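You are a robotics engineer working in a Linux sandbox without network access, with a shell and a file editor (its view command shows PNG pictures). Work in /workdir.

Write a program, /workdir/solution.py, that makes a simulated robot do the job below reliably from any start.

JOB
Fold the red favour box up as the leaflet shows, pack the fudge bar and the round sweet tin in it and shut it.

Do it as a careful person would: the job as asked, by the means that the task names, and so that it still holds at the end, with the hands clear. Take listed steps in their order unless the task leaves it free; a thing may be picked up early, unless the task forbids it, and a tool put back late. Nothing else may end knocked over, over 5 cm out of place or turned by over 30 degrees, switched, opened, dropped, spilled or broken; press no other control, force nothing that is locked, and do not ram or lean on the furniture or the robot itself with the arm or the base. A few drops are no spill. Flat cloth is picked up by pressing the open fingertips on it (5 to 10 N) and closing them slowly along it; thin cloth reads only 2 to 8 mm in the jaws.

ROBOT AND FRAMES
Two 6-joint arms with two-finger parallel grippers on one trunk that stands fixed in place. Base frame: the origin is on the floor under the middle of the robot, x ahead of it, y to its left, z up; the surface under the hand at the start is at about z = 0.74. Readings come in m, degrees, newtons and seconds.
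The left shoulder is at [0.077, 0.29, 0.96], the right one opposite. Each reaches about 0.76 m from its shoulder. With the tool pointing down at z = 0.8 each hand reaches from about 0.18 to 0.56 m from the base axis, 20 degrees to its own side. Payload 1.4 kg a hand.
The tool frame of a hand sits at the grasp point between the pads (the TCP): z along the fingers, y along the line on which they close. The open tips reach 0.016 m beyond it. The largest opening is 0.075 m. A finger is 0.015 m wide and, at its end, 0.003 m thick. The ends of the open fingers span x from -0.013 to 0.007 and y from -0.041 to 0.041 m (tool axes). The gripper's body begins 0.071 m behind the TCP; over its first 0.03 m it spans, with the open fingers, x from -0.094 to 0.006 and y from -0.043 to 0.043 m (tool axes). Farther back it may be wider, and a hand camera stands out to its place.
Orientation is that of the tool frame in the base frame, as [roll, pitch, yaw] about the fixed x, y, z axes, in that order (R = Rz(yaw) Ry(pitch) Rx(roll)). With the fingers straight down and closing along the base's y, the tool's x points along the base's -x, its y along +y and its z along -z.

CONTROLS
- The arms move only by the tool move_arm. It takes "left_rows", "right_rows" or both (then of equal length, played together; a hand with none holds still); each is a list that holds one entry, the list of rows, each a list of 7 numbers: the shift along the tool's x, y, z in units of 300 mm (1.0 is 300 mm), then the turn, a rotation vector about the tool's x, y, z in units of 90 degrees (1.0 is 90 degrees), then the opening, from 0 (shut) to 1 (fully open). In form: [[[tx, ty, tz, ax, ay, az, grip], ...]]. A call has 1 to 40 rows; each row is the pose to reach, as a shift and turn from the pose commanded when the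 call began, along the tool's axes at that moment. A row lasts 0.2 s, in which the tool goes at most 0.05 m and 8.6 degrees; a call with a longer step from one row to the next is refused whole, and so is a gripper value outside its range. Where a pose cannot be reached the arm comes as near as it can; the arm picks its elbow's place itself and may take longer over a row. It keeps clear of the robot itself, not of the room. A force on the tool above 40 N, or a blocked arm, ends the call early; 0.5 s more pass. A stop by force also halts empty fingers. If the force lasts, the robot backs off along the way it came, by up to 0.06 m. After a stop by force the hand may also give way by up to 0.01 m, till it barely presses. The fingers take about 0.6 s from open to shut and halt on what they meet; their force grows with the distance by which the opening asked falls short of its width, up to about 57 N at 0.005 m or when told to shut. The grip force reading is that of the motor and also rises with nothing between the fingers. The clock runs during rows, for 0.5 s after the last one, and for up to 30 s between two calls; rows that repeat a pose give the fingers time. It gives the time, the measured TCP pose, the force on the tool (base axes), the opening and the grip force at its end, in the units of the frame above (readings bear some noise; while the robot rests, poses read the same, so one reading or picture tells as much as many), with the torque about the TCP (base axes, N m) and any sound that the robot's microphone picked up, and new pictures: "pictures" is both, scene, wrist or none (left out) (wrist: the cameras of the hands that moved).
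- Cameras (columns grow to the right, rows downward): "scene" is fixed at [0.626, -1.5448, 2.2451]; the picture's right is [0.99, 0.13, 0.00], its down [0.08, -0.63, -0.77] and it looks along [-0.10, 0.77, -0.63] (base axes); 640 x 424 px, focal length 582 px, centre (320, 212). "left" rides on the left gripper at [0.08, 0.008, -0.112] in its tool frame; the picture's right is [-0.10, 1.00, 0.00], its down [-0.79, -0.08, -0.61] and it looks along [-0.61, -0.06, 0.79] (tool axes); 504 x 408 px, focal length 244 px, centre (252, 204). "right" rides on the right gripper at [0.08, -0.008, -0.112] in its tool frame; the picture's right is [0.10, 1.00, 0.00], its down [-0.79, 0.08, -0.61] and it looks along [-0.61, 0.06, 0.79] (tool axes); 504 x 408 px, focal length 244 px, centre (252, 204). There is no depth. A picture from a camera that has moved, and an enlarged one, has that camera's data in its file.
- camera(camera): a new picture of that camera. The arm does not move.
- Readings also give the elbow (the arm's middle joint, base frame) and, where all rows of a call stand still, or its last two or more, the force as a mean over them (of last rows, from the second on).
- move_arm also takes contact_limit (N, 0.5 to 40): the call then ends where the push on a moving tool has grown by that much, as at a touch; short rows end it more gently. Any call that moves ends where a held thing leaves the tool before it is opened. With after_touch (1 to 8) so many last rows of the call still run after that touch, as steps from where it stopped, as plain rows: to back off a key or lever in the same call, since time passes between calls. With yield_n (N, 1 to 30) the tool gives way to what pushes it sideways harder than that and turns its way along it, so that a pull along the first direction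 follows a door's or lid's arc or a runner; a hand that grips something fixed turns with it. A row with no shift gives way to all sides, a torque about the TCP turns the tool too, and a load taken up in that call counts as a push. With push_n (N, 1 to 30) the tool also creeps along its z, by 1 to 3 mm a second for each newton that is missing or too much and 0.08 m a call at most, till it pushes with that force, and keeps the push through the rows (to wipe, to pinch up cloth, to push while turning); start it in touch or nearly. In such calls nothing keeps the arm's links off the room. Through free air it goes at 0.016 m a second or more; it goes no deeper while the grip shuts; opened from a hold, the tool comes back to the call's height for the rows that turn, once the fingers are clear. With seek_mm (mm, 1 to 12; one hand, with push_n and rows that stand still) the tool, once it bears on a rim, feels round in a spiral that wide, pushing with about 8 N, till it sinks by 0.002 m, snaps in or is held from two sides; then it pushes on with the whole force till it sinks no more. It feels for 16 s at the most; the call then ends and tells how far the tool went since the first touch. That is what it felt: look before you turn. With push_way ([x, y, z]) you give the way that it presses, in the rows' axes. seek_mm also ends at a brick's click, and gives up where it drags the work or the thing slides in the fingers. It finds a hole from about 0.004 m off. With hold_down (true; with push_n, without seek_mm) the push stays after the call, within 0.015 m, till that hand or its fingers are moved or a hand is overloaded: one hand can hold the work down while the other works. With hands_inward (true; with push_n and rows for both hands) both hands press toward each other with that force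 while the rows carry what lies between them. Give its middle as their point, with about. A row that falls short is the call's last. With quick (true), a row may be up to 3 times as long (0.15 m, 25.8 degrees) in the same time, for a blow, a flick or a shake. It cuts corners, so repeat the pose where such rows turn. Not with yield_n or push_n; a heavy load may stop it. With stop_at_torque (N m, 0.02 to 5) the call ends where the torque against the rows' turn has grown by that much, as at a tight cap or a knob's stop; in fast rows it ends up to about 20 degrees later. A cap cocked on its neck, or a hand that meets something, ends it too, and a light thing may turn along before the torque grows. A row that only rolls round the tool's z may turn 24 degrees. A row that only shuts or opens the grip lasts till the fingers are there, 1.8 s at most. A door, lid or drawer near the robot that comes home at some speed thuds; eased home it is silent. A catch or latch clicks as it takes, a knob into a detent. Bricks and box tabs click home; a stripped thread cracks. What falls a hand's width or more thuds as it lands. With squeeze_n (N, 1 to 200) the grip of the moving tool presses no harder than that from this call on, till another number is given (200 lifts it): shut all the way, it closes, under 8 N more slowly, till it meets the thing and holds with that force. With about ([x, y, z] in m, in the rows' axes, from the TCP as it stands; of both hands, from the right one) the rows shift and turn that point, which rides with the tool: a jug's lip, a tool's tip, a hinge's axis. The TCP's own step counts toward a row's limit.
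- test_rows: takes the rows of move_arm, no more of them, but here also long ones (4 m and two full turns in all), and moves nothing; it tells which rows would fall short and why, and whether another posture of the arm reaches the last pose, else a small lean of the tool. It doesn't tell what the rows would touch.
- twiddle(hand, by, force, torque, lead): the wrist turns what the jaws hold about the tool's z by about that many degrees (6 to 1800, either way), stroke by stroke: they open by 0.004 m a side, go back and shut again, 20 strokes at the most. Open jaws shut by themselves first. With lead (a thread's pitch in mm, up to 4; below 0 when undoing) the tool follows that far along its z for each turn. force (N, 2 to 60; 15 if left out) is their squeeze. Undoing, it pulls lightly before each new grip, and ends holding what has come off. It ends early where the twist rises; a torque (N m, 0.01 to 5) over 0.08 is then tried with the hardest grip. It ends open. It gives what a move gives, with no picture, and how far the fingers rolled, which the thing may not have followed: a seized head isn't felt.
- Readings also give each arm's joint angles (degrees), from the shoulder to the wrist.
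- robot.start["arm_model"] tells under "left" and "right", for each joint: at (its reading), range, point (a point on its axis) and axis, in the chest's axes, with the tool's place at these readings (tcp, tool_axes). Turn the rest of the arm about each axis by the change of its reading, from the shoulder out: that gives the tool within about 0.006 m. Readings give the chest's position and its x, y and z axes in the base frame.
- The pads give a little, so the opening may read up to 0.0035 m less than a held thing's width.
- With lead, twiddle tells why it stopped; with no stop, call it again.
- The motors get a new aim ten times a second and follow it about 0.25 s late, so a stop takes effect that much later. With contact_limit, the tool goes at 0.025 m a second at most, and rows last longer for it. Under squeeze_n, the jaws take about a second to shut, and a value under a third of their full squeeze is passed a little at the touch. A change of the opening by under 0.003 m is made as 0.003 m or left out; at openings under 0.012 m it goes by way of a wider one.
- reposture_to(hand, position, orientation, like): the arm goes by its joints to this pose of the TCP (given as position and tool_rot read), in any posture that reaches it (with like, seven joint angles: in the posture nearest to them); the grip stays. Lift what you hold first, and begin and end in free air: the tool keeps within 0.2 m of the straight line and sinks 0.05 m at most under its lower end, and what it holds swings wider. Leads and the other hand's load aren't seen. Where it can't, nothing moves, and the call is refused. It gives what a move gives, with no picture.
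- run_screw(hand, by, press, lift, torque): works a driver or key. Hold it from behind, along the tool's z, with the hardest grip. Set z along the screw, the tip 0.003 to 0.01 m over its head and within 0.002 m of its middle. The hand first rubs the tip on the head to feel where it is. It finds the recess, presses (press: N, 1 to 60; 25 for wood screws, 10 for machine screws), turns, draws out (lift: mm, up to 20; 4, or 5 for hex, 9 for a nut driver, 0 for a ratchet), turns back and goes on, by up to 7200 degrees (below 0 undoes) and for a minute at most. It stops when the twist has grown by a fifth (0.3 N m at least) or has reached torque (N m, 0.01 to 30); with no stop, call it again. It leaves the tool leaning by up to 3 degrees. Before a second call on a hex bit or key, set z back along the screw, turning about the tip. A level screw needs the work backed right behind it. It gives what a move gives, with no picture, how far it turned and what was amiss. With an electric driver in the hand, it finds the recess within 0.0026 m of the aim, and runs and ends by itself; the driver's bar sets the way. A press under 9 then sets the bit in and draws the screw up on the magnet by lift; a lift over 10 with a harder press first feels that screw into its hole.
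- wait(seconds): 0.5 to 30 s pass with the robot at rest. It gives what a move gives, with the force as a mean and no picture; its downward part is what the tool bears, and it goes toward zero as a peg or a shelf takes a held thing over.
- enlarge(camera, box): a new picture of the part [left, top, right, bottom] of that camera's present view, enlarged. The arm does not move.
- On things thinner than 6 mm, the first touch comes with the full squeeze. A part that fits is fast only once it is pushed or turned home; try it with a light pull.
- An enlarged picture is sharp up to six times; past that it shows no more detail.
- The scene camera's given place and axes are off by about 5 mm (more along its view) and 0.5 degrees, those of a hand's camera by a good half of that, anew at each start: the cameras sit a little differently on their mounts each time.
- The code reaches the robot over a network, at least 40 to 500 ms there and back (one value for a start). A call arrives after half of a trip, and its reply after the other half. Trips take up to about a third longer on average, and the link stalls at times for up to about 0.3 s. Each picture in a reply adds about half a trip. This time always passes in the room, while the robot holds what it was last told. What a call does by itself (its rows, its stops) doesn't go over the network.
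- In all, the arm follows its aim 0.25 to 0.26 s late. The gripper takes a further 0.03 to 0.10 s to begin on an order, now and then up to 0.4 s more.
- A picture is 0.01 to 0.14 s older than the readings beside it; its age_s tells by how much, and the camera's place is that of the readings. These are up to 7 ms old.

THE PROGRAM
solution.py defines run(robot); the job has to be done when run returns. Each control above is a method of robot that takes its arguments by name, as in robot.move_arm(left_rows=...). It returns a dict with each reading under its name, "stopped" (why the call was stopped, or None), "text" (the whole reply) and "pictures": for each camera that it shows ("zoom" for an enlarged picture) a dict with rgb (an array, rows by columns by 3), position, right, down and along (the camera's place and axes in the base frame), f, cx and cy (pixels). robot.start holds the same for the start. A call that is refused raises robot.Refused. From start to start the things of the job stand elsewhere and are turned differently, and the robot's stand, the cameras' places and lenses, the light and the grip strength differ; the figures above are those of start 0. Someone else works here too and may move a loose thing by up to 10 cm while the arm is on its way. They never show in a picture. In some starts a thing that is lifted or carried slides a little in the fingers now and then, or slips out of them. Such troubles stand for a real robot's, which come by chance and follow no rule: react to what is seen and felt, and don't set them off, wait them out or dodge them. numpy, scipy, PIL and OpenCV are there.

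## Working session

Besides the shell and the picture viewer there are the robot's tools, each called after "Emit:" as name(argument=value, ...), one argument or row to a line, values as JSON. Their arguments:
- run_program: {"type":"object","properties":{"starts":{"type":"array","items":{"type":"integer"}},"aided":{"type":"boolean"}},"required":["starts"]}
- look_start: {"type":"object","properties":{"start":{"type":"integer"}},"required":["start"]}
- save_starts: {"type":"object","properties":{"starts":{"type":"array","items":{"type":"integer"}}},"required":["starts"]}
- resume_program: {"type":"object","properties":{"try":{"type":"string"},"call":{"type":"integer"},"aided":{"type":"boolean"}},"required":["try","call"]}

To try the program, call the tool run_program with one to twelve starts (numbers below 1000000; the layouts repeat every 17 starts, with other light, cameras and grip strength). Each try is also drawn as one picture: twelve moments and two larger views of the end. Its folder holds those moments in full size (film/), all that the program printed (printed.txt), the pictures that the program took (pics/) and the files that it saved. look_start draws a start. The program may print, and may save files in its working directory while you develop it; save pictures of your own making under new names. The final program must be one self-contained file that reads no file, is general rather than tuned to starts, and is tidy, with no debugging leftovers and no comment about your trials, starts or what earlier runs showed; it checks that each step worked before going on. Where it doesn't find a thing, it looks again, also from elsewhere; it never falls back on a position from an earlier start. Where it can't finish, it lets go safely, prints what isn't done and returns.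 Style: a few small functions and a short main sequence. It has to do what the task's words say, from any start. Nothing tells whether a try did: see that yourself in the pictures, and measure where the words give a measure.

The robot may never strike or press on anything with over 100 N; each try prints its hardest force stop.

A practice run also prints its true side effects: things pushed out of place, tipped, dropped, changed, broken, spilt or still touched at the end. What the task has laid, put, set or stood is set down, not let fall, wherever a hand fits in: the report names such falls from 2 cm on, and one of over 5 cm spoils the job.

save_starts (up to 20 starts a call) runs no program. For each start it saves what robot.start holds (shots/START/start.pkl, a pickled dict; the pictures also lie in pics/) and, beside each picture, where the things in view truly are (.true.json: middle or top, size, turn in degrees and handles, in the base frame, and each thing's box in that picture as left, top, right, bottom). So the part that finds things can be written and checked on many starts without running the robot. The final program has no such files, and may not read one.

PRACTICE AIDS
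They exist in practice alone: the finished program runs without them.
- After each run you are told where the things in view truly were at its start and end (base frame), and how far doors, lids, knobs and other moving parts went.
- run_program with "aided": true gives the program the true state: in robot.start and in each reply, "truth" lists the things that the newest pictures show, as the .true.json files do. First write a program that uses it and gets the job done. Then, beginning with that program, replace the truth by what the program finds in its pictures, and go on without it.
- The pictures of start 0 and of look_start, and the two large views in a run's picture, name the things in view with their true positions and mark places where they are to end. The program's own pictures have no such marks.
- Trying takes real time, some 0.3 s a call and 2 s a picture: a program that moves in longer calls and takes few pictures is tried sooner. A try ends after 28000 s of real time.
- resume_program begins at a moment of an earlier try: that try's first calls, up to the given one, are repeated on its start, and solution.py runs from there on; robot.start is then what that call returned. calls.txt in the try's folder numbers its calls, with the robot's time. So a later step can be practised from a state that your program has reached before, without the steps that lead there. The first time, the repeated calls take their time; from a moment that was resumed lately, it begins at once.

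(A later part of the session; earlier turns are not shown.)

```bash
cd /workdir/dev; ./brief 086; grep -E "plan pin|overfold" ../runs/086_start81/log.txt; cat src/*.py > /workdir/solution.py; cd /workdir; python3 -m pyflakes solution.py 2>&1 | head; python3 - <<'E'
import re,ast,collections,builtins
s=open('/workdir/solution.py').read();t=ast.parse(s)
words=collections.Counter(re.findall(r'[A-Za-z_]\w*',s))
defs=set()
for n in ast.walk(t):
    if isinstance(n,(ast.FunctionDef,ast.ClassDef)): defs.add(n.name)
    if isinstance(n,ast.Name) and isinstance(n.ctx,ast.Store): defs.add(n.id)
    if isinstance(n,ast.arg): defs.add(n.arg)
    if isinstance(n,ast.alias): defs.add((n.asname or n.name))
    if isinstance(n,ast.ExceptHandler) and n.name: defs.add(n.name)
print('unused',[d for d in defs if words[d]<2])
print('undefined',{n.id for n in ast.walk(t) if isinstance(n,ast.Name)}-defs-set(dir(builtins)))
import symtable
top=symtable.symtable(s,'s','exec');G={x.get_name() for x in top.get_symbols() if x.is_assigned() or x.is_imported()}|set(dir(builtins))
def w(tb):
    for x in tb.get_symbols():
        if x.is_global() and x.get_name() not in G: print('undefined global',tb.get_name(),x.get_name())
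    for c in tb.get_children(): w(c)
w(top)
print(len(s.split('\n')),max(map(len,s.split('\n'))))
print(sorted(((n.end_lineno-n.lineno,n.name) for n in ast.walk(t) if isinstance(n,ast.FunctionDef)))[-5:])
E
grep -n -i -E "print\(|open\(|truth|pickle|debug|todo|trial|start [0-9]|earlier" solution.py; grep -n "#" solution.py | cut -c1-170; sed -n 1,25p solution.py
```

```text
== start81: back165 
+ 130 look overfold_front 0.80 (360 221 -79) fw:82 bw:24
? plan pin l 1:j24
python3.13: No module named pyflakes
unused ['run']
undefined set()
2045 142
[(25, 'locate'), (28, 'follow'), (29, 'prop_walls'), (32, 'roll_flap'), (38, 'shut_lid')]
2021:            print(f"Trying again: {trouble}.")
2038:        print("The box is folded, packed and shut.")
2040:        print(f"Stopped, as {trouble}. Not done:", ", ".join(step.__name__.replace("_", " ") for step, *_ in steps))
30:# ---------------------------------------------------------------- poses
99:# ---------------------------------------------------------------- the arms' geometry
185:# ---------------------------------------------------------------- the box's geometry
241:# ---------------------------------------------------------------- seeing the box
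522:# ---------------------------------------------------------------- moving the arms
835:# ---------------------------------------------------------------- seeing the table and the goods
989:# ---------------------------------------------------------------- the robot as a whole
1191:# ---------------------------------------------------------------- handling card
1427:# ---------------------------------------------------------------- the leaflet's steps
1432:# Where the arms can do each step: the box's least and greatest x, y and yaw, then places (mm) that the hands need.
1816:# ---------------------------------------------------------------- packing
1997:# ---------------------------------------------------------------- the job
"""Fold the red favour box as its leaflet shows, pack the fudge and the tin, and shut it.

Lengths are in metres and angles in degrees. Poses are 4 x 4 matrices. The box frame lies in the
middle of the floor panel, with x to the box's right, y toward the lid and z up.
"""
import re
from contextlib import suppress
from itertools import product
from typing import NamedTuple

import cv2
import numpy as np
from numpy.linalg import inv, norm
from scipy import ndimage
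from scipy.spatial.distance import cdist
from scipy.spatial.transform import Rotation

TABLE = 0.74
CARD = 0.0028
TIP = 0.016
JAWS = 0.075
X, Y, Z = np.eye(3)
RANDOM = np.random.default_rng(0)
```

```bash
cd /workdir/dev; grep -m1 -B14 "ift_floor" ../runs/086_start81/log.txt | cut -c1-100; sed -n '/^def shut_lid/,$p' src/g_folding.py
```

```text
+ 104 look take_hold 0.91 (355 210 -75) fw:77
? plan take_hold l 1:j18
+ 108 look confirm 0.90 (355 210 -75) fw:77
. 109 take_hold l -56 -74 30 e -1 0 -1 F -2 -1 4 w2.3/56  
. 110 end_front l -57 -68 30 e 0 3 0 F 0 0 5 w2.3/55  
. 112 carry l -58 -71 31 e -1 -1 0 F 1 -2 7 w2.3/55  
. 113 carry l -57 -71 32 e -1 0 1 F 0 0 -3 w2.3/55  
. 114 end_front l -58 -75 30 e -1 -4 -2 F -2 2 2 w2.3/55  
+ 117 look carry 0.90 (357 223 -78) fw:82
. 118 end_front l -57 -70 30 e -1 -4 -2 F -1 1 1 w2.3/55  
. 120 bear_down r 132 90 -1 e 4 -6 -2 F 2 0 19 w0.0/37  
. 121 bear_down r 133 89 -2 e 5 -7 -4 F 1 -1 24 w0.0/38  
. 122 ift_floor l -60 -28 108 e -4 -1 1 F -1 2 0 w2.3/55  
def shut_lid(rig):
    """One finger curls the tuck flap in while the other holds the lid's edge; they lead it into the box and press it home."""
    arm, tuck = rig.right, rig.angle("tuck flap")

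    def cage(lid, tuck, radial, jaws, slope, off=0):
        panels = rig.panels({"lid": lid, "tuck flap": tuck})
        place = apply(panels["tuck flap"], mm(20, 292.7, -1.4 - off))
        toward = rig.box[:3, :3] @ (0, cos(slope), sin(slope))
        return one_finger(place, toward, jaws, closing_force(rig, place, 0.2, radial), panels)

    def press(lid, tuck, down, jaws, slope, off=0):
        panels = rig.panels({"lid": lid, "tuck flap": tuck})
        toward = rig.box[:3, :3] @ (0, -cos(slope), -sin(slope))
        return one_finger(apply(panels["lid"], mm(20, 224, -1.4 - off)), toward, jaws, -down * Z, panels)

    if rig.angle("lid") < 20:
        carry(arm, SHUT_ZONE, 3)
        let_go(arm)
        lower_lid(arm)
    lid = rig.angle("lid")
    steps = [cage(*row) for row in ((lid, tuck, 0, 0.05, 35, 15), (lid, tuck, 1, 0.05, 35), (38, tuck + 8, 2, 0.05, 25),
                                    (41, 85, 6, 0.05, 25), (43, 105, 7, 0.042, 25), (45, 126, 8, 0.03, 25),
                                    (58, 126, 8, 0.032, 31), (73, 118, 8, 0.038, 37))]
    steps += [press(*row) for row in ((75, 101, 3, 0.045, 22), (78, 98, 3, 0.055, 5), (90, 90, 5, 0.06, 0),
                                      (90, 90, 14, 0.06, 0), (90, 90, 0, 0.06, 0), (90, 90, 0, 0.06, 0, 40))]
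    steps = approach(arm, *steps)
    arm.move(*steps[:3], pace=0.008)
    rig.expect({"lid": 38, "tuck flap": tuck + 8})
    clear = brace(rig.left)
    arm.move(*steps[3:5], pace=0.008)
    arm.trim()
    rig.expect({"lid": 90, "tuck flap": 90})
    arm.move(*steps[5:12], pace=0.008)
    arm.move(*steps[12:])
    rig.left.move(Step(rig.left.tool), clear)
    for hand in rig.arms:
        stand_by(hand)
    rig.look()
    require(rig, "lid", 84)
```

```bash
cd /workdir/dev; cat src/*.py > /workdir/solution.py; cp /workdir/solution.py /tmp/clean087.py; python3 -m py_compile /workdir/solution.py; grep -c RESUME /workdir/solution.py
```

```text
0
```

Emit:
run_program(
  starts=[85,88,89,90,98,99,100,101,103,104,109,112],
  aided=false,
)

```text
start 85: the program ran to its end; ended at 1039 s after 559 calls; force stops 0; side effects: none; picture: runs/087_start85/film.png
truly, at the start (base frame, m): red favour box middle [0.265, 0.124, 0.741], turned -60.0 degrees; fudge bar middle [0.551, -0.088, 0.758], turned -94.0 degrees; red favour box inside top [0.269, 0.126, 0.743], turned -60.0 degrees; round sweet tin middle [0.655, -0.102, 0.759], turned -98.0 degrees; water jug middle [0.46, -0.7, 0.865], turned 135.0 degrees; red favour box back wall middle [0.351, 0.174, 0.741], turned to -0.0 degrees (shut 90.0, open 0.0); red favour box left outer wall middle [0.194, 0.246, 0.741], turned to 0.0 degrees (shut 90.0, open 0.0); red favour box left back ear middle [0.282, 0.29, 0.741], turned to 0.0 degrees (shut 90.0, open 0.0); red favour box left wall top middle [0.176, 0.277, 0.741], turned to 0.0 degrees (shut 90.0, open 0.0); red favour box front wall middle [0.18, 0.074, 0.741], turned to 0.0 degrees (shut 90.0, open 0.0); red favour box lid middle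 [0.435, 0.223, 0.741], turned to 0.0 degrees (shut 90.0, open 0.0); red favour box left front ear middle [0.113, 0.191, 0.741], turned to -0.0 degrees (shut 90.0, open 0.0); red favour box left inner wall middle [0.158, 0.307, 0.741], turned to 0.0 degrees (shut 90.0, open 0.0); red favour box left lid wing middle [0.375, 0.328, 0.741], turned to 0.0 degrees (shut 90.0, open 0.0); red favour box right back ear middle [0.418, 0.057, 0.741], turned to 0.0 degrees (shut 90.0, open 0.0); red favour box right outer wall middle [0.336, 0.002, 0.741], turned to 0.0 degrees (shut 90.0, open 0.0)
truly, at the end (base frame, m): red favour box left wall top middle [0.308, 0.214, 0.806], turned to 92.2 degrees (shut 90.0, open 0.0); red favour box left lid wing middle [0.313, 0.208, 0.78], turned to 89.1 degrees (shut 90.0, open 0.0); red favour box left outer wall middle [0.306, 0.216, 0.774], turned to 89.6 degrees (shut 90.0, open 0.0); red favour box left inner wall middle [0.311, 0.211, 0.774], turned to 87.2 degrees (shut 90.0, open 0.0); red favour box lid middle [0.376, 0.133, 0.804], turned to 90.9 degrees (shut 90.0, open 0.0); red favour box back wall middle [0.426, 0.175, 0.774], turned to 91.2 degrees (shut 90.0, open 0.0); red favour box right wall top middle [0.444, 0.053, 0.806], turned to 92.3 degrees (shut 90.0, open 0.0); red favour box front wall middle [0.325, 0.09, 0.774], turned to 89.2 degrees (shut 90.0, open 0.0); red favour box tuck flap middle [0.327, 0.092, 0.773], turned to 88.8 degrees (shut 90.0, open 0.0); red favour box right lid wing middle [0.438, 0.058, 0.78], turned to 89.1 degrees (shut 90.0, open 0.0); red favour box right outer wall middle [0.446, 0.05, 0.774], turned to 89.6 degrees (shut 90.0, open 0.0); red favour box right inner wall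 middle [0.441, 0.055, 0.774], turned to 87.0 degrees (shut 90.0, open 0.0); leaflet middle [0.622, 0.456, 0.873], turned -50.0 degrees; sweets parts board middle [0.6, -0.095, 0.744], turned -98.0 degrees
truly, parts that move: red favour box back wall turns from 90 (shut) to 0 (open) degrees: -0 at the start, -0 to 121.5 on the way, 91.2 at the end; red favour box left outer wall turns from 90 (shut) to 0 (open) degrees: 0 at the start, 0 to 90.4 on the way, 89.6 at the end; red favour box left back ear turns from 90 (shut) to 0 (open) degrees: 0 at the start, 0 to 90 on the way, 89.6 at the end; red favour box left wall top turns from 90 (shut) to 0 (open) degrees: 0 at the start, 0 to 94.1 on the way, 92.2 at the end; red favour box front wall turns from 90 (shut) to 0 (open) degrees: 0 at the start, 0 to 137.2 on the way, 89.2 at the end; red favour box lid turns from 90 (shut) to 0 (open) degrees: 0 at the start, -1.5 to 90.9 on the way, 90.9 at the end; red favour box left front ear turns from 90 (shut) to 0 (open) degrees: -0 at the start, -3.7 to 90 on the way, 89.6 at the end; red favour box left inner wall turns from 90 (shut) to 0 (open) degrees: 0 at the start, 0 to 111.3 on the way, 87.2 at the end
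The box is folded, packed and shut.

start 88: the program ran to its end; ended at 1232 s after 618 calls; force stops 0; side effects: none; picture: runs/087_start88/film.png
truly, at the start (base frame, m): red favour box middle [0.285, -0.061, 0.741], turned -72.0 degrees; fudge bar middle [0.325, -0.537, 0.758], turned -53.0 degrees; red favour box inside top [0.289, -0.059, 0.743], turned -72.0 degrees; round sweet tin middle [0.413, -0.48, 0.759], turned -57.0 degrees; red favour box front wall middle [0.191, -0.091, 0.741], turned to 0.0 degrees (shut 90.0, open 0.0); red favour box left outer wall middle [0.242, 0.074, 0.741], turned to 0.0 degrees (shut 90.0, open 0.0); red favour box back wall middle [0.379, -0.03, 0.741], turned to -0.0 degrees (shut 90.0, open 0.0); red favour box left front ear middle [0.151, 0.038, 0.741], turned to -0.0 degrees (shut 90.0, open 0.0); red favour box left wall top middle [0.231, 0.108, 0.741], turned to 0.0 degrees (shut 90.0, open 0.0); red favour box left back ear middle [0.336, 0.098, 0.741], turned to 0.0 degrees (shut 90.0, open 0.0); red favour box left inner wall middle [0.22, 0.141, 0.741], turned to 0.0 degrees (shut 90.0, open 0.0); red favour box right inner wall middle [0.35, -0.262, 0.741], turned to 0.0 degrees (shut 90.0, open 0.0); red favour box right outer wall middle [0.328, -0.195, 0.741], turned to 0.0 degrees (shut 90.0, open 0.0); red favour box right front ear middle [0.234, -0.219, 0.741], turned to -0.0 degrees (shut 90.0, open 0.0); sweets parts board middle [0.367, -0.51, 0.744], turned -57.0 degrees; red favour box right wall top middle [0.34, -0.229, 0.741], turned to 0.0 degrees (shut 90.0, open 0.0)
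truly, at the end (base frame, m): red favour box left wall top middle [0.329, 0.206, 0.806], turned to 92.2 degrees (shut 90.0, open 0.0); red favour box left outer wall middle [0.327, 0.208, 0.774], turned to 89.6 degrees (shut 90.0, open 0.0); red favour box left lid wing middle [0.334, 0.199, 0.78], turned to 89.1 degrees (shut 90.0, open 0.0); red favour box left inner wall middle [0.332, 0.203, 0.774], turned to 87.2 degrees (shut 90.0, open 0.0); red favour box lid middle [0.397, 0.125, 0.804], turned to 90.9 degrees (shut 90.0, open 0.0); red favour box back wall middle [0.447, 0.168, 0.774], turned to 91.2 degrees (shut 90.0, open 0.0); red favour box right wall top middle [0.465, 0.045, 0.806], turned to 92.5 degrees (shut 90.0, open 0.0); red favour box front wall middle [0.346, 0.082, 0.774], turned to 89.2 degrees (shut 90.0, open 0.0); red favour box tuck flap middle [0.348, 0.084, 0.773], turned to 88.8 degrees (shut 90.0, open 0.0); red favour box right lid wing middle [0.46, 0.051, 0.78], turned to 89.1 degrees (shut 90.0, open 0.0); red favour box right outer wall middle [0.467, 0.042, 0.774], turned to 89.6 degrees (shut 90.0, open 0.0); red favour box right inner wall middle [0.463, 0.048, 0.774], turned to 86.9 degrees (shut 90.0, open 0.0); sweets parts board middle [0.368, -0.511, 0.744], turned -57.0 degrees
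truly, parts that move: red favour box front wall turns from 90 (shut) to 0 (open) degrees: 0 at the start, 0 to 134.6 on the way, 89.2 at the end; red favour box left outer wall turns from 90 (shut) to 0 (open) degrees: 0 at the start, 0 to 90.4 on the way, 89.6 at the end; red favour box back wall turns from 90 (shut) to 0 (open) degrees: -0 at the start, -0.1 to 121.3 on the way, 91.2 at the end; red favour box left front ear turns from 90 (shut) to 0 (open) degrees: -0 at the start, -0.5 to 92 on the way, 89.6 at the end; red favour box left wall top turns from 90 (shut) to 0 (open) degrees: 0 at the start, 0 to 94.1 on the way, 92.2 at the end; red favour box left back ear turns from 90 (shut) to 0 (open) degrees: 0 at the start, 0 to 102.4 on the way, 89.6 at the end; red favour box left inner wall turns from 90 (shut) to 0 (open) degrees: 0 at the start, 0 to 110.5 on the way, 87.2 at the end; red favour box right inner wall turns from 90 (shut) to 0 (open) degrees: 0 at the start, 0 to 110.7 on the way, 86.9 at the end
Trying again: there is no free way for the right hand.
Trying again: the fudge bar is not in the hand.
The box is folded, packed and shut.

start 89: the program ran to its end; ended at 928 s after 567 calls; force stops 0; side effects: none; picture: runs/087_start89/film.png
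truly, at the start (base frame, m): red favour box middle [0.262, 0.148, 0.741], turned -34.0 degrees; fudge bar middle [0.612, -0.092, 0.758], turned -109.0 degrees; red favour box inside top [0.265, 0.151, 0.743], turned -34.0 degrees; round sweet tin middle [0.708, -0.133, 0.759], turned -113.0 degrees; red favour box back wall middle [0.318, 0.23, 0.741], turned to -0.0 degrees (shut 90.0, open 0.0); red favour box right back ear middle [0.429, 0.153, 0.741], turned to 0.0 degrees (shut 90.0, open 0.0); red favour box lid middle [0.373, 0.31, 0.741], turned to -0.0 degrees (shut 90.0, open 0.0); red favour box right lid wing middle [0.474, 0.243, 0.741], turned to 0.0 degrees (shut 90.0, open 0.0); red favour box right outer wall middle [0.379, 0.068, 0.741], turned to 0.0 degrees (shut 90.0, open 0.0); red favour box left back ear middle [0.206, 0.305, 0.741], turned to 0.0 degrees (shut 90.0, open 0.0); red favour box right wall top middle [0.409, 0.048, 0.741], turned to 0.0 degrees (shut 90.0, open 0.0); red favour box left lid wing middle [0.274, 0.38, 0.741], turned to 0.0 degrees (shut 90.0, open 0.0); red favour box front wall middle [0.207, 0.066, 0.741], turned to 0.0 degrees (shut 90.0, open 0.0); red favour box left outer wall middle [0.146, 0.227, 0.741], turned to 0.0 degrees (shut 90.0, open 0.0); red favour box tuck flap middle [0.426, 0.388, 0.741], turned to -0.0 degrees (shut 90.0, open 0.0); red favour box right inner wall middle [0.438, 0.028, 0.741], turned to 0.0 degrees (shut 90.0, open 0.0)
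truly, at the end (base frame, m): red favour box left wall top middle [0.328, 0.217, 0.806], turned to 92.9 degrees (shut 90.0, open 0.0); red favour box left outer wall middle [0.326, 0.219, 0.774], turned to 89.6 degrees (shut 90.0, open 0.0); red favour box left lid wing middle [0.333, 0.211, 0.78], turned to 89.1 degrees (shut 90.0, open 0.0); red favour box left inner wall middle [0.33, 0.214, 0.774], turned to 86.5 degrees (shut 90.0, open 0.0); red favour box lid middle [0.396, 0.137, 0.804], turned to 90.9 degrees (shut 90.0, open 0.0); red favour box back wall middle [0.446, 0.18, 0.774], turned to 91.2 degrees (shut 90.0, open 0.0); red favour box right wall top middle [0.465, 0.057, 0.806], turned to 92.0 degrees (shut 90.0, open 0.0); red favour box tuck flap middle [0.348, 0.095, 0.773], turned to 88.8 degrees (shut 90.0, open 0.0); red favour box front wall middle [0.345, 0.093, 0.774], turned to 89.2 degrees (shut 90.0, open 0.0); red favour box right lid wing middle [0.459, 0.063, 0.78], turned to 89.1 degrees (shut 90.0, open 0.0); red favour box right outer wall middle [0.467, 0.054, 0.774], turned to 89.6 degrees (shut 90.0, open 0.0); red favour box right inner wall middle [0.462, 0.06, 0.774], turned to 87.4 degrees (shut 90.0, open 0.0); sweets parts board middle [0.658, -0.111, 0.744], turned -113.0 degrees
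truly, parts that move: red favour box back wall turns from 90 (shut) to 0 (open) degrees: -0 at the start, -0.1 to 122.7 on the way, 91.2 at the end; red favour box right back ear turns from 90 (shut) to 0 (open) degrees: 0 at the start, 0 to 90.1 on the way, 89.6 at the end; red favour box lid turns from 90 (shut) to 0 (open) degrees: -0 at the start, -1.6 to 90.9 on the way, 90.9 at the end; red favour box right lid wing turns from 90 (shut) to 0 (open) degrees: 0 at the start, -0.7 to 89.1 on the way, 89.1 at the end; red favour box right outer wall turns from 90 (shut) to 0 (open) degrees: 0 at the start, -0.1 to 90.4 on the way, 89.6 at the end; red favour box left back ear turns from 90 (shut) to 0 (open) degrees: 0 at the start, 0 to 90 on the way, 89.6 at the end; red favour box right wall top turns from 90 (shut) to 0 (open) degrees: 0 at the start, 0 to 97.9 on the way, 92 at the end; red favour box left lid wing turns from 90 (shut) to 0 (open) degrees: 0 at the start, -1.4 to 89.2 on the way, 89.1 at the end
Trying again: the sweet tin has moved.
The box is folded, packed and shut.

start 90: the program ran to its end; ended at 1216 s after 588 calls; force stops 1, the hardest at 40 N; side effects: none; picture: runs/087_start90/film.png
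truly, at the start (base frame, m): red favour box middle [0.261, 0.248, 0.741], turned -32.0 degrees; fudge bar middle [0.459, -0.063, 0.758], turned -174.0 degrees; red favour box inside top [0.263, 0.252, 0.743], turned -32.0 degrees; round sweet tin middle [0.463, -0.168, 0.759], turned -178.0 degrees; red favour box back wall middle [0.313, 0.333, 0.741], turned to -0.0 degrees (shut 90.0, open 0.0); red favour box lid middle [0.364, 0.415, 0.741], turned to 0.0 degrees (shut 90.0, open 0.0); red favour box right back ear middle [0.427, 0.26, 0.741], turned to 0.0 degrees (shut 90.0, open 0.0); red favour box left back ear middle [0.198, 0.402, 0.741], turned to 0.0 degrees (shut 90.0, open 0.0); red favour box right outer wall middle [0.381, 0.174, 0.741], turned to 0.0 degrees (shut 90.0, open 0.0); red favour box right lid wing middle [0.468, 0.352, 0.741], turned to 0.0 degrees (shut 90.0, open 0.0); red favour box left outer wall middle [0.141, 0.323, 0.741], turned to 0.0 degrees (shut 90.0, open 0.0); red favour box front wall middle [0.209, 0.164, 0.741], turned to 0.0 degrees (shut 90.0, open 0.0); red favour box left lid wing middle [0.262, 0.48, 0.741], turned to 0.0 degrees (shut 90.0, open 0.0); red favour box right wall top middle [0.411, 0.155, 0.741], turned to 0.0 degrees (shut 90.0, open 0.0); red favour box left wall top middle [0.111, 0.342, 0.741], turned to 0.0 degrees (shut 90.0, open 0.0); water jug middle [0.425, -0.665, 0.865], turned 135.0 degrees
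truly, at the end (base frame, m): red favour box left wall top middle [0.294, 0.211, 0.806], turned to 92.9 degrees (shut 90.0, open 0.0); red favour box left lid wing middle [0.299, 0.205, 0.78], turned to 89.1 degrees (shut 90.0, open 0.0); red favour box left outer wall middle [0.292, 0.213, 0.774], turned to 89.6 degrees (shut 90.0, open 0.0); red favour box left inner wall middle [0.296, 0.208, 0.774], turned to 86.4 degrees (shut 90.0, open 0.0); red favour box lid middle [0.363, 0.131, 0.804], turned to 90.9 degrees (shut 90.0, open 0.0); red favour box back wall middle [0.412, 0.174, 0.774], turned to 91.2 degrees (shut 90.0, open 0.0); sweets parts board middle [0.461, -0.117, 0.744], turned -178.0 degrees; red favour box right wall top middle [0.431, 0.051, 0.806], turned to 92.2 degrees (shut 90.0, open 0.0); red favour box front wall middle [0.312, 0.087, 0.774], turned to 89.2 degrees (shut 90.0, open 0.0); red favour box right lid wing middle [0.426, 0.057, 0.78], turned to 89.1 degrees (shut 90.0, open 0.0); red favour box right outer wall middle [0.433, 0.049, 0.774], turned to 89.6 degrees (shut 90.0, open 0.0); red favour box right inner wall middle [0.429, 0.054, 0.774], turned to 87.1 degrees (shut 90.0, open 0.0); leaflet middle [0.542, 0.607, 0.873], turned -45.0 degrees
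truly, parts that move: red favour box back wall turns from 90 (shut) to 0 (open) degrees: -0 at the start, -0.1 to 120.4 on the way, 91.2 at the end; red favour box lid turns from 90 (shut) to 0 (open) degrees: 0 at the start, -1.5 to 90.9 on the way, 90.9 at the end; red favour box right back ear turns from 90 (shut) to 0 (open) degrees: 0 at the start, 0 to 110.6 on the way, 89.6 at the end; red favour box left back ear turns from 90 (shut) to 0 (open) degrees: 0 at the start, 0 to 90.7 on the way, 89.6 at the end; red favour box right outer wall turns from 90 (shut) to 0 (open) degrees: 0 at the start, -0.1 to 90.4 on the way, 89.6 at the end; red favour box right lid wing turns from 90 (shut) to 0 (open) degrees: 0 at the start, -2.1 to 89.1 on the way, 89.1 at the end; red favour box left outer wall turns from 90 (shut) to 0 (open) degrees: 0 at the start, 0 to 90.3 on the way, 89.6 at the end; red favour box front wall turns from 90 (shut) to 0 (open) degrees: 0 at the start, 0 to 136.9 on the way, 89.2 at the end
Trying again: the left hand was stopped on its way.
The box is folded, packed and shut.

start 98: the program ran to its end; ended at 892 s after 544 calls; force stops 0; side effects: none; picture: runs/087_start98/film.png
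truly, at the start (base frame, m): red favour box middle [0.354, 0.257, 0.741], turned -62.0 degrees; fudge bar middle [0.577, -0.054, 0.758], turned -26.0 degrees; red favour box inside top [0.358, 0.259, 0.743], turned -62.0 degrees; round sweet tin middle [0.629, 0.037, 0.759], turned -30.0 degrees; red favour box left outer wall middle [0.288, 0.381, 0.741], turned to 0.0 degrees (shut 90.0, open 0.0); red favour box left wall top middle [0.271, 0.413, 0.741], turned to 0.0 degrees (shut 90.0, open 0.0); red favour box left back ear middle [0.377, 0.422, 0.741], turned to 0.0 degrees (shut 90.0, open 0.0); red favour box left front ear middle [0.204, 0.33, 0.741], turned to -0.0 degrees (shut 90.0, open 0.0); red favour box back wall middle [0.442, 0.304, 0.741], turned to -0.0 degrees (shut 90.0, open 0.0); red favour box front wall middle [0.267, 0.211, 0.741], turned to 0.0 degrees (shut 90.0, open 0.0); red favour box left inner wall middle [0.254, 0.444, 0.741], turned to 0.0 degrees (shut 90.0, open 0.0); red favour box left lid wing middle [0.471, 0.458, 0.741], turned to 0.0 degrees (shut 90.0, open 0.0); red favour box lid middle [0.527, 0.35, 0.741], turned to 0.0 degrees (shut 90.0, open 0.0); red favour box right outer wall middle [0.421, 0.133, 0.741], turned to 0.0 degrees (shut 90.0, open 0.0); red favour box right back ear middle [0.504, 0.185, 0.741], turned to 0.0 degrees (shut 90.0, open 0.0); red favour box right front ear middle [0.332, 0.092, 0.741], turned to -0.0 degrees (shut 90.0, open 0.0)
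truly, at the end (base frame, m): red favour box left wall top middle [0.328, 0.212, 0.806], turned to 93.0 degrees (shut 90.0, open 0.0); red favour box left outer wall middle [0.325, 0.215, 0.774], turned to 89.6 degrees (shut 90.0, open 0.0); red favour box left lid wing middle [0.332, 0.206, 0.78], turned to 89.3 degrees (shut 90.0, open 0.0); red favour box left inner wall middle [0.33, 0.209, 0.774], turned to 86.4 degrees (shut 90.0, open 0.0); red favour box lid middle [0.395, 0.132, 0.804], turned to 90.9 degrees (shut 90.0, open 0.0); red favour box back wall middle [0.446, 0.174, 0.774], turned to 91.2 degrees (shut 90.0, open 0.0); red favour box right wall top middle [0.463, 0.051, 0.806], turned to 92.3 degrees (shut 90.0, open 0.0); red favour box front wall middle [0.344, 0.088, 0.774], turned to 89.2 degrees (shut 90.0, open 0.0); red favour box tuck flap middle [0.346, 0.09, 0.773], turned to 88.8 degrees (shut 90.0, open 0.0); red favour box right lid wing middle [0.458, 0.057, 0.78], turned to 89.1 degrees (shut 90.0, open 0.0); red favour box right outer wall middle [0.465, 0.049, 0.774], turned to 89.6 degrees (shut 90.0, open 0.0); red favour box right inner wall middle [0.461, 0.054, 0.774], turned to 87.1 degrees (shut 90.0, open 0.0); sweets parts board middle [0.602, -0.011, 0.744], turned -30.0 degrees
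truly, parts that move: red favour box left outer wall turns from 90 (shut) to 0 (open) degrees: 0 at the start, 0 to 90.2 on the way, 89.6 at the end; red favour box left wall top turns from 90 (shut) to 0 (open) degrees: 0 at the start, 0 to 97.5 on the way, 93 at the end; red favour box left back ear turns from 90 (shut) to 0 (open) degrees: 0 at the start, 0 to 89.8 on the way, 89.6 at the end; red favour box left front ear turns from 90 (shut) to 0 (open) degrees: -0 at the start, -2.7 to 89.8 on the way, 89.6 at the end; red favour box back wall turns from 90 (shut) to 0 (open) degrees: -0 at the start, -0 to 122.7 on the way, 91.2 at the end; red favour box front wall turns from 90 (shut) to 0 (open) degrees: 0 at the start, 0 to 136.5 on the way, 89.2 at the end; red favour box left inner wall turns from 90 (shut) to 0 (open) degrees: 0 at the start, 0 to 109.2 on the way, 86.4 at the end; red favour box left lid wing turns from 90 (shut) to 0 (open) degrees: 0 at the start, -1.5 to 90.2 on the way, 89.3 at the end
The box is folded, packed and shut.

start 99: the program ran to its end; ended at 1082 s after 622 calls; force stops 2, the hardest at 40 N; side effects: none; picture: runs/087_start99/film.png
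truly, at the start (base frame, m): red favour box middle [0.358, 0.185, 0.741], turned -72.0 degrees; fudge bar middle [0.646, -0.065, 0.758], turned -151.0 degrees; red favour box inside top [0.362, 0.187, 0.743], turned -72.0 degrees; round sweet tin middle [0.691, -0.16, 0.759], turned -155.0 degrees; red favour box front wall middle [0.264, 0.155, 0.741], turned to 0.0 degrees (shut 90.0, open 0.0); red favour box right front ear middle [0.307, 0.027, 0.741], turned to -0.0 degrees (shut 90.0, open 0.0); red favour box right outer wall middle [0.402, 0.051, 0.741], turned to 0.0 degrees (shut 90.0, open 0.0); red favour box left front ear middle [0.223, 0.283, 0.741], turned to -0.0 degrees (shut 90.0, open 0.0); red favour box right wall top middle [0.413, 0.017, 0.741], turned to 0.0 degrees (shut 90.0, open 0.0); red favour box back wall middle [0.452, 0.216, 0.741], turned to -0.0 degrees (shut 90.0, open 0.0); red favour box left outer wall middle [0.314, 0.32, 0.741], turned to 0.0 degrees (shut 90.0, open 0.0); red favour box right inner wall middle [0.424, -0.016, 0.741], turned to 0.0 degrees (shut 90.0, open 0.0); red favour box right back ear middle [0.493, 0.088, 0.741], turned to 0.0 degrees (shut 90.0, open 0.0); red favour box left wall top middle [0.303, 0.354, 0.741], turned to 0.0 degrees (shut 90.0, open 0.0); red favour box left back ear middle [0.409, 0.344, 0.741], turned to 0.0 degrees (shut 90.0, open 0.0); red favour box left inner wall middle [0.292, 0.387, 0.741], turned to 0.0 degrees (shut 90.0, open 0.0)
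truly, at the end (base frame, m): red favour box left wall top middle [0.331, 0.21, 0.806], turned to 93.3 degrees (shut 90.0, open 0.0); red favour box left outer wall middle [0.329, 0.213, 0.774], turned to 89.6 degrees (shut 90.0, open 0.0); red favour box left lid wing middle [0.336, 0.204, 0.78], turned to 89.1 degrees (shut 90.0, open 0.0); red favour box left inner wall middle [0.334, 0.208, 0.774], turned to 86.0 degrees (shut 90.0, open 0.0); red favour box lid middle [0.399, 0.13, 0.804], turned to 90.9 degrees (shut 90.0, open 0.0); red favour box back wall middle [0.45, 0.172, 0.774], turned to 91.2 degrees (shut 90.0, open 0.0); red favour box right wall top middle [0.467, 0.049, 0.807], turned to 86.8 degrees (shut 90.0, open 0.0); red favour box front wall middle [0.348, 0.087, 0.774], turned to 89.2 degrees (shut 90.0, open 0.0); red favour box tuck flap middle [0.35, 0.089, 0.773], turned to 88.8 degrees (shut 90.0, open 0.0); red favour box right lid wing middle [0.462, 0.055, 0.78], turned to 89.1 degrees (shut 90.0, open 0.0); red favour box right outer wall middle [0.469, 0.047, 0.774], turned to 89.6 degrees (shut 90.0, open 0.0); red favour box right inner wall middle [0.464, 0.052, 0.775], turned to 92.6 degrees (shut 90.0, open 0.0); sweets parts board middle [0.668, -0.11, 0.744], turned -155.0 degrees
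truly, parts that move: red favour box front wall turns from 90 (shut) to 0 (open) degrees: 0 at the start, 0 to 138.2 on the way, 89.2 at the end; red favour box right front ear turns from 90 (shut) to 0 (open) degrees: -0 at the start, -5.1 to 90 on the way, 89.6 at the end; red favour box right outer wall turns from 90 (shut) to 0 (open) degrees: 0 at the start, -0.1 to 90.4 on the way, 89.6 at the end; red favour box left front ear turns from 90 (shut) to 0 (open) degrees: -0 at the start, -5.1 to 89.7 on the way, 89.6 at the end; red favour box right wall top turns from 90 (shut) to 0 (open) degrees: 0 at the start, -0.2 to 97.8 on the way, 86.8 at the end; red favour box back wall turns from 90 (shut) to 0 (open) degrees: -0 at the start, -0.1 to 122.8 on the way, 91.2 at the end; red favour box left outer wall turns from 90 (shut) to 0 (open) degrees: 0 at the start, 0 to 90.1 on the way, 89.6 at the end; red favour box right inner wall turns from 90 (shut) to 0 (open) degrees: 0 at the start, -0.1 to 111 on the way, 92.6 at the end
Trying again: the left hand was stopped on its way.
Trying again: the left hand was stopped on its way.
Trying again: the sweet tin has moved.
The box is folded, packed and shut.

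start 100: the program ran to its end; ended at 959 s after 556 calls; force stops 0; side effects: none; picture: runs/087_start100/film.png
truly, at the start (base frame, m): red favour box middle [0.346, 0.249, 0.741], turned -38.0 degrees; fudge bar middle [0.623, -0.015, 0.758], turned -164.0 degrees; red favour box inside top [0.348, 0.252, 0.743], turned -38.0 degrees; round sweet tin middle [0.645, -0.118, 0.759], turned -168.0 degrees; red favour box back wall middle [0.407, 0.327, 0.741], turned to -0.0 degrees (shut 90.0, open 0.0); red favour box left outer wall middle [0.235, 0.335, 0.741], turned to 0.0 degrees (shut 90.0, open 0.0); red favour box front wall middle [0.286, 0.171, 0.741], turned to 0.0 degrees (shut 90.0, open 0.0); red favour box left back ear middle [0.299, 0.409, 0.741], turned to 0.0 degrees (shut 90.0, open 0.0); red favour box left wall top middle [0.206, 0.357, 0.741], turned to 0.0 degrees (shut 90.0, open 0.0); red favour box left front ear middle [0.18, 0.254, 0.741], turned to -0.0 degrees (shut 90.0, open 0.0); water jug middle [0.531, -0.629, 0.865], turned 135.0 degrees; red favour box left inner wall middle [0.178, 0.379, 0.741], turned to 0.0 degrees (shut 90.0, open 0.0); red favour box right outer wall middle [0.457, 0.163, 0.741], turned to 0.0 degrees (shut 90.0, open 0.0); red favour box lid middle [0.466, 0.404, 0.741], turned to 0.0 degrees (shut 90.0, open 0.0); red favour box right back ear middle [0.513, 0.244, 0.741], turned to 0.0 degrees (shut 90.0, open 0.0); red favour box left lid wing middle [0.371, 0.48, 0.741], turned to 0.0 degrees (shut 90.0, open 0.0)
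truly, at the end (base frame, m): red favour box left wall top middle [0.315, 0.218, 0.806], turned to 92.9 degrees (shut 90.0, open 0.0); red favour box left lid wing middle [0.32, 0.212, 0.78], turned to 89.1 degrees (shut 90.0, open 0.0); red favour box left outer wall middle [0.313, 0.221, 0.774], turned to 89.6 degrees (shut 90.0, open 0.0); red favour box left inner wall middle [0.317, 0.215, 0.774], turned to 86.4 degrees (shut 90.0, open 0.0); red favour box lid middle [0.382, 0.137, 0.804], turned to 90.9 degrees (shut 90.0, open 0.0); red favour box back wall middle [0.433, 0.178, 0.774], turned to 91.2 degrees (shut 90.0, open 0.0); red favour box right wall top middle [0.448, 0.055, 0.806], turned to 91.9 degrees (shut 90.0, open 0.0); red favour box right lid wing middle [0.443, 0.061, 0.78], turned to 89.1 degrees (shut 90.0, open 0.0); red favour box front wall middle [0.33, 0.094, 0.774], turned to 89.2 degrees (shut 90.0, open 0.0); red favour box right outer wall middle [0.45, 0.053, 0.774], turned to 89.6 degrees (shut 90.0, open 0.0); red favour box right inner wall middle [0.445, 0.058, 0.774], turned to 87.4 degrees (shut 90.0, open 0.0); sweets parts board middle [0.634, -0.064, 0.744], turned -168.0 degrees
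truly, parts that move: red favour box back wall turns from 90 (shut) to 0 (open) degrees: -0 at the start, -0.1 to 121.8 on the way, 91.2 at the end; red favour box left outer wall turns from 90 (shut) to 0 (open) degrees: 0 at the start, 0 to 90.4 on the way, 89.6 at the end; red favour box front wall turns from 90 (shut) to 0 (open) degrees: 0 at the start, 0 to 134.8 on the way, 89.2 at the end; red favour box left back ear turns from 90 (shut) to 0 (open) degrees: 0 at the start, 0 to 90 on the way, 89.6 at the end; red favour box left wall top turns from 90 (shut) to 0 (open) degrees: 0 at the start, 0 to 98.1 on the way, 92.9 at the end; red favour box left front ear turns from 90 (shut) to 0 (open) degrees: -0 at the start, -0.8 to 90 on the way, 89.6 at the end; red favour box left inner wall turns from 90 (shut) to 0 (open) degrees: 0 at the start, 0 to 107.7 on the way, 86.4 at the end; red favour box right outer wall turns from 90 (shut) to 0 (open) degrees: 0 at the start, -0.1 to 90.4 on the way, 89.6 at the end
Trying again: there is no free way for the right hand.
The box is folded, packed and shut.

start 101: the program ran to its end; ended at 588 s after 359 calls; force stops 0; side effects: none; picture: runs/087_start101/film.png
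truly, at the start (base frame, m): red favour box middle [0.415, 0.213, 0.741], turned -58.0 degrees; fudge bar middle [0.499, -0.256, 0.758], turned -5.0 degrees; red favour box inside top [0.419, 0.215, 0.743], turned -58.0 degrees; round sweet tin middle [0.515, -0.152, 0.759], turned -9.0 degrees; shredded paper tuft middle [0.378, -0.616, 0.983], turned -60.0 degrees; left small pail handle middle [0.397, -0.658, 0.929], turned to -0.0 degrees (shut 0.0, open 266.0); red favour box front wall middle [0.331, 0.161, 0.741], turned to 0.0 degrees (shut 90.0, open 0.0); small tin pail middle [0.362, -0.678, 0.925], turned -60.0 degrees; red favour box left front ear middle [0.261, 0.277, 0.741], turned to -0.0 degrees (shut 90.0, open 0.0); red favour box right front ear middle [0.403, 0.047, 0.741], turned to -0.0 degrees (shut 90.0, open 0.0); red favour box left outer wall middle [0.341, 0.333, 0.741], turned to 0.0 degrees (shut 90.0, open 0.0); red favour box right outer wall middle [0.489, 0.093, 0.741], turned to 0.0 degrees (shut 90.0, open 0.0); red favour box left wall top middle [0.323, 0.364, 0.741], turned to 0.0 degrees (shut 90.0, open 0.0); red favour box right wall top middle [0.508, 0.062, 0.741], turned to 0.0 degrees (shut 90.0, open 0.0); red favour box back wall middle [0.5, 0.265, 0.741], turned to -0.0 degrees (shut 90.0, open 0.0); red favour box left inner wall middle [0.304, 0.394, 0.741], turned to 0.0 degrees (shut 90.0, open 0.0)
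truly, at the end (base frame, m): red favour box middle [0.362, 0.212, 0.741], turned -93.0 degrees; fudge bar middle [0.499, -0.256, 0.758], turned -5.0 degrees; red favour box inside top [0.366, 0.211, 0.743], turned -93.0 degrees; round sweet tin middle [0.515, -0.152, 0.759], turned -9.0 degrees; red favour box left front ear middle [0.323, 0.321, 0.778], turned to 85.8 degrees (shut 90.0, open 0.0); red favour box right inner wall middle [0.352, 0.01, 0.781], turned to 2.1 degrees (shut 90.0, open 0.0); red favour box left inner wall middle [0.373, 0.423, 0.742], turned to 0.7 degrees (shut 90.0, open 0.0); red favour box left back ear middle [0.424, 0.318, 0.783], turned to 80.9 degrees (shut 90.0, open 0.0); red favour box left wall top middle [0.371, 0.388, 0.742], turned to 0.8 degrees (shut 90.0, open 0.0); red favour box left lid wing middle [0.5, 0.326, 0.855], turned to -1.2 degrees (shut 90.0, open 0.0); red favour box left outer wall middle [0.369, 0.352, 0.741], turned to -0.0 degrees (shut 90.0, open 0.0); red favour box right wall top middle [0.353, 0.037, 0.758], turned to 24.9 degrees (shut 90.0, open 0.0); red favour box front wall middle [0.289, 0.215, 0.773], turned to 77.7 degrees (shut 90.0, open 0.0); red favour box right lid wing middle [0.468, 0.106, 0.867], turned to 82.5 degrees (shut 90.0, open 0.0); red favour box right front ear middle [0.313, 0.107, 0.778], turned to 85.4 degrees (shut 90.0, open 0.0); red favour box right outer wall middle [0.355, 0.072, 0.749], turned to 13.2 degrees (shut 90.0, open 0.0)
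truly, parts that move: left small pail handle turns from 0 (shut) to 266 (open) degrees: -0 at the start, -0 to -0 on the way, -0 at the end; red favour box front wall turns from 90 (shut) to 0 (open) degrees: 0 at the start, 0 to 134.9 on the way, 77.7 at the end; red favour box left front ear turns from 90 (shut) to 0 (open) degrees: -0 at the start, -1 to 134.5 on the way, 85.8 at the end; red favour box right front ear turns from 90 (shut) to 0 (open) degrees: -0 at the start, -1 to 103.3 on the way, 85.4 at the end; red favour box left outer wall turns from 90 (shut) to 0 (open) degrees: 0 at the start, 0 to 6.8 on the way, -0 at the end; red favour box right outer wall turns from 90 (shut) to 0 (open) degrees: 0 at the start, -0.1 to 90.8 on the way, 13.2 at the end; red favour box left wall top turns from 90 (shut) to 0 (open) degrees: 0 at the start, 0 to 1 on the way, 0.8 at the end; red favour box right wall top turns from 90 (shut) to 0 (open) degrees: 0 at the start, 0 to 28.4 on the way, 24.9 at the end
Trying again: the box has moved.
Trying again: the box is not to be seen.
Trying again: the box is not to be seen.
Trying again: the box is not to be seen.
Stopped, as the box is not to be seen. Not done: fold side, fold side, fold wing, fold wing, fold tuck, bring to hand, carry, pack, pack, shut lid

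start 103: the program ran to its end; ended at 1152 s after 599 calls; force stops 0; side effects: none; picture: runs/087_start103/film.png
truly, at the start (base frame, m): red favour box middle [0.318, 0.222, 0.741], turned -29.0 degrees; fudge bar middle [0.715, -0.004, 0.758], turned 43.0 degrees; red favour box inside top [0.32, 0.226, 0.743], turned -29.0 degrees; round sweet tin middle [0.649, 0.078, 0.759], turned 39.0 degrees; red favour box back wall middle [0.367, 0.309, 0.741], turned to -0.0 degrees (shut 90.0, open 0.0); red favour box lid middle [0.415, 0.394, 0.741], turned to -0.0 degrees (shut 90.0, open 0.0); red favour box right back ear middle [0.484, 0.241, 0.741], turned to 0.0 degrees (shut 90.0, open 0.0); red favour box left back ear middle [0.249, 0.374, 0.741], turned to 0.0 degrees (shut 90.0, open 0.0); red favour box right outer wall middle [0.441, 0.153, 0.741], turned to 0.0 degrees (shut 90.0, open 0.0); red favour box left outer wall middle [0.195, 0.291, 0.741], turned to 0.0 degrees (shut 90.0, open 0.0); red favour box front wall middle [0.27, 0.136, 0.741], turned to 0.0 degrees (shut 90.0, open 0.0); red favour box right lid wing middle [0.521, 0.335, 0.741], turned to 0.0 degrees (shut 90.0, open 0.0); red favour box left lid wing middle [0.31, 0.454, 0.741], turned to 0.0 degrees (shut 90.0, open 0.0); red favour box right wall top middle [0.472, 0.136, 0.741], turned to 0.0 degrees (shut 90.0, open 0.0); red favour box left wall top middle [0.164, 0.309, 0.741], turned to 0.0 degrees (shut 90.0, open 0.0); red favour box right front ear middle [0.388, 0.071, 0.741], turned to -0.0 degrees (shut 90.0, open 0.0)
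truly, at the end (base frame, m): red favour box left wall top middle [0.313, 0.208, 0.806], turned to 93.2 degrees (shut 90.0, open 0.0); red favour box left outer wall middle [0.311, 0.21, 0.774], turned to 89.6 degrees (shut 90.0, open 0.0); red favour box left lid wing middle [0.318, 0.202, 0.78], turned to 89.1 degrees (shut 90.0, open 0.0); red favour box left inner wall middle [0.316, 0.205, 0.774], turned to 86.2 degrees (shut 90.0, open 0.0); red favour box lid middle [0.383, 0.129, 0.804], turned to 90.9 degrees (shut 90.0, open 0.0); red favour box back wall middle [0.432, 0.172, 0.774], turned to 91.2 degrees (shut 90.0, open 0.0); red favour box right wall top middle [0.452, 0.049, 0.806], turned to 92.1 degrees (shut 90.0, open 0.0); red favour box front wall middle [0.332, 0.084, 0.774], turned to 89.2 degrees (shut 90.0, open 0.0); red favour box tuck flap middle [0.334, 0.086, 0.773], turned to 88.8 degrees (shut 90.0, open 0.0); red favour box right lid wing middle [0.446, 0.055, 0.78], turned to 89.1 degrees (shut 90.0, open 0.0); red favour box right outer wall middle [0.454, 0.047, 0.774], turned to 89.6 degrees (shut 90.0, open 0.0); red favour box right inner wall middle [0.449, 0.052, 0.774], turned to 87.3 degrees (shut 90.0, open 0.0)
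truly, parts that move: red favour box back wall turns from 90 (shut) to 0 (open) degrees: -0 at the start, -0.1 to 122.4 on the way, 91.2 at the end; red favour box lid turns from 90 (shut) to 0 (open) degrees: -0 at the start, -4.7 to 90.9 on the way, 90.9 at the end; red favour box right back ear turns from 90 (shut) to 0 (open) degrees: 0 at the start, 0 to 90.1 on the way, 89.6 at the end; red favour box left back ear turns from 90 (shut) to 0 (open) degrees: 0 at the start, 0 to 89.7 on the way, 89.6 at the end; red favour box right outer wall turns from 90 (shut) to 0 (open) degrees: 0 at the start, -0.1 to 90.4 on the way, 89.6 at the end; red favour box left outer wall turns from 90 (shut) to 0 (open) degrees: 0 at the start, -0.4 to 90 on the way, 89.6 at the end; red favour box front wall turns from 90 (shut) to 0 (open) degrees: 0 at the start, 0 to 136.3 on the way, 89.2 at the end; red favour box right lid wing turns from 90 (shut) to 0 (open) degrees: 0 at the start, -0.5 to 89.1 on the way, 89.1 at the end
Trying again: the fudge bar has moved.
The box is folded, packed and shut.

start 104: the program ran to its end; ended at 861 s after 491 calls; force stops 0; side effects: none; picture: runs/087_start104/film.png
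truly, at the start (base frame, m): red favour box middle [0.269, 0.249, 0.741], turned -28.0 degrees; fudge bar middle [0.633, 0.028, 0.758], turned 137.0 degrees; red favour box inside top [0.271, 0.252, 0.743], turned -28.0 degrees; round sweet tin middle [0.556, -0.043, 0.759], turned 133.0 degrees; red favour box lid middle [0.363, 0.421, 0.741], turned to 0.0 degrees (shut 90.0, open 0.0); red favour box back wall middle [0.316, 0.336, 0.741], turned to -0.0 degrees (shut 90.0, open 0.0); red favour box right lid wing middle [0.47, 0.365, 0.741], turned to 0.0 degrees (shut 90.0, open 0.0); red favour box right back ear middle [0.434, 0.27, 0.741], turned to 0.0 degrees (shut 90.0, open 0.0); red favour box tuck flap middle [0.407, 0.504, 0.741], turned to -0.0 degrees (shut 90.0, open 0.0); red favour box left lid wing middle [0.257, 0.48, 0.741], turned to 0.0 degrees (shut 90.0, open 0.0); red favour box left back ear middle [0.197, 0.399, 0.741], turned to 0.0 degrees (shut 90.0, open 0.0); red favour box right outer wall middle [0.393, 0.181, 0.741], turned to 0.0 degrees (shut 90.0, open 0.0); red favour box left outer wall middle [0.145, 0.316, 0.741], turned to 0.0 degrees (shut 90.0, open 0.0); red favour box right wall top middle [0.424, 0.164, 0.741], turned to 0.0 degrees (shut 90.0, open 0.0); red favour box right inner wall middle [0.455, 0.147, 0.741], turned to 0.0 degrees (shut 90.0, open 0.0); red favour box front wall middle [0.222, 0.162, 0.741], turned to 0.0 degrees (shut 90.0, open 0.0)
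truly, at the end (base frame, m): red favour box middle [0.379, 0.171, 0.741], turned -90.0 degrees; fudge bar middle [0.633, 0.028, 0.758], turned 137.0 degrees; red favour box inside top [0.383, 0.171, 0.743], turned -90.0 degrees; round sweet tin middle [0.556, -0.044, 0.759], turned 133.0 degrees; red favour box left lid wing middle [0.451, 0.293, 0.873], turned to -1.1 degrees (shut 90.0, open 0.0); red favour box left inner wall middle [0.378, 0.366, 0.78], turned to -0.0 degrees (shut 90.0, open 0.0); red favour box left front ear middle [0.342, 0.277, 0.773], turned to 87.6 degrees (shut 90.0, open 0.0); red favour box left wall top middle [0.378, 0.346, 0.751], turned to 49.4 degrees (shut 90.0, open 0.0); red favour box right lid wing middle [0.452, 0.05, 0.873], turned to 0.2 degrees (shut 90.0, open 0.0); red favour box tuck flap middle [0.456, 0.171, 0.965], turned to -0.0 degrees (shut 90.0, open 0.0); red favour box left back ear middle [0.417, 0.28, 0.774], turned to 82.0 degrees (shut 90.0, open 0.0); red favour box left outer wall middle [0.378, 0.311, 0.745], turned to 6.1 degrees (shut 90.0, open 0.0); red favour box right wall top middle [0.38, 0.065, 0.806], turned to 93.1 degrees (shut 90.0, open 0.0); red favour box lid middle [0.451, 0.171, 0.871], turned to -0.4 degrees (shut 90.0, open 0.0); red favour box right outer wall middle [0.38, 0.062, 0.774], turned to 89.6 degrees (shut 90.0, open 0.0); red favour box front wall middle [0.313, 0.17, 0.774], turned to 89.7 degrees (shut 90.0, open 0.0)
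truly, parts that move: red favour box lid turns from 90 (shut) to 0 (open) degrees: 0 at the start, -1.5 to 7.8 on the way, -0.4 at the end; red favour box back wall turns from 90 (shut) to 0 (open) degrees: -0 at the start, -0.1 to 123.1 on the way, 87.7 at the end; red favour box right lid wing turns from 90 (shut) to 0 (open) degrees: 0 at the start, 0 to 0.9 on the way, 0.2 at the end; red favour box right back ear turns from 90 (shut) to 0 (open) degrees: 0 at the start, 0 to 131 on the way, 89.6 at the end; red favour box tuck flap turns from 90 (shut) to 0 (open) degrees: -0 at the start, -0 to -0 on the way, -0 at the end; red favour box left lid wing turns from 90 (shut) to 0 (open) degrees: 0 at the start, -1.4 to 0.4 on the way, -1.1 at the end; red favour box left back ear turns from 90 (shut) to 0 (open) degrees: 0 at the start, 0 to 90.3 on the way, 82 at the end; red favour box right outer wall turns from 90 (shut) to 0 (open) degrees: 0 at the start, -0.1 to 90.3 on the way, 89.6 at the end
Trying again: the left outer wall is not folded far enough.
Trying again: the left outer wall is not folded far enough.
Trying again: the left outer wall is not folded far enough.
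Trying again: the left outer wall is not folded far enough.
Stopped, as the left outer wall is not folded far enough. Not done: fold side, fold wing, fold wing, fold tuck, bring to hand, carry, pack, pack, shut lid

start 109: the program ran to its end; ended at 928 s after 543 calls; force stops 0; side effects: none; picture: runs/087_start109/film.png
truly, at the start (base frame, m): red favour box middle [0.28, 0.199, 0.741], turned -78.0 degrees; fudge bar middle [0.629, -0.1, 0.758], turned 38.0 degrees; red favour box inside top [0.284, 0.2, 0.743], turned -78.0 degrees; round sweet tin middle [0.571, -0.013, 0.759], turned 34.0 degrees; red favour box back wall middle [0.377, 0.22, 0.741], turned to -0.0 degrees (shut 90.0, open 0.0); red favour box front wall middle [0.183, 0.178, 0.741], turned to 0.0 degrees (shut 90.0, open 0.0); red favour box right outer wall middle [0.31, 0.062, 0.741], turned to 0.0 degrees (shut 90.0, open 0.0); red favour box right back ear middle [0.404, 0.088, 0.741], turned to 0.0 degrees (shut 90.0, open 0.0); red favour box right front ear middle [0.213, 0.047, 0.741], turned to -0.0 degrees (shut 90.0, open 0.0); red favour box right wall top middle [0.317, 0.027, 0.741], turned to 0.0 degrees (shut 90.0, open 0.0); red favour box left outer wall middle [0.25, 0.337, 0.741], turned to 0.0 degrees (shut 90.0, open 0.0); red favour box left back ear middle [0.347, 0.352, 0.741], turned to 0.0 degrees (shut 90.0, open 0.0); red favour box right inner wall middle [0.325, -0.008, 0.741], turned to 0.0 degrees (shut 90.0, open 0.0); red favour box left front ear middle [0.156, 0.31, 0.741], turned to -0.0 degrees (shut 90.0, open 0.0); red favour box lid middle [0.472, 0.241, 0.741], turned to 0.0 degrees (shut 90.0, open 0.0); red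 favour box left wall top middle [0.242, 0.372, 0.741], turned to 0.0 degrees (shut 90.0, open 0.0)
truly, at the end (base frame, m): red favour box left wall top middle [0.311, 0.21, 0.806], turned to 93.1 degrees (shut 90.0, open 0.0); red favour box left lid wing middle [0.316, 0.204, 0.78], turned to 89.1 degrees (shut 90.0, open 0.0); red favour box left outer wall middle [0.309, 0.213, 0.774], turned to 89.6 degrees (shut 90.0, open 0.0); red favour box left inner wall middle [0.313, 0.207, 0.774], turned to 86.3 degrees (shut 90.0, open 0.0); red favour box lid middle [0.379, 0.13, 0.804], turned to 90.9 degrees (shut 90.0, open 0.0); red favour box back wall middle [0.429, 0.172, 0.774], turned to 91.2 degrees (shut 90.0, open 0.0); red favour box right wall top middle [0.446, 0.049, 0.806], turned to 92.0 degrees (shut 90.0, open 0.0); red favour box right lid wing middle [0.441, 0.055, 0.78], turned to 89.1 degrees (shut 90.0, open 0.0); red favour box front wall middle [0.327, 0.087, 0.774], turned to 89.2 degrees (shut 90.0, open 0.0); red favour box right outer wall middle [0.448, 0.047, 0.774], turned to 89.6 degrees (shut 90.0, open 0.0); red favour box tuck flap middle [0.33, 0.089, 0.773], turned to 88.8 degrees (shut 90.0, open 0.0); red favour box right inner wall middle [0.444, 0.052, 0.774], turned to 87.3 degrees (shut 90.0, open 0.0); sweets parts board middle [0.602, -0.06, 0.744], turned 34.0 degrees; leaflet middle [0.597, 0.553, 0.873], turned -46.0 degrees
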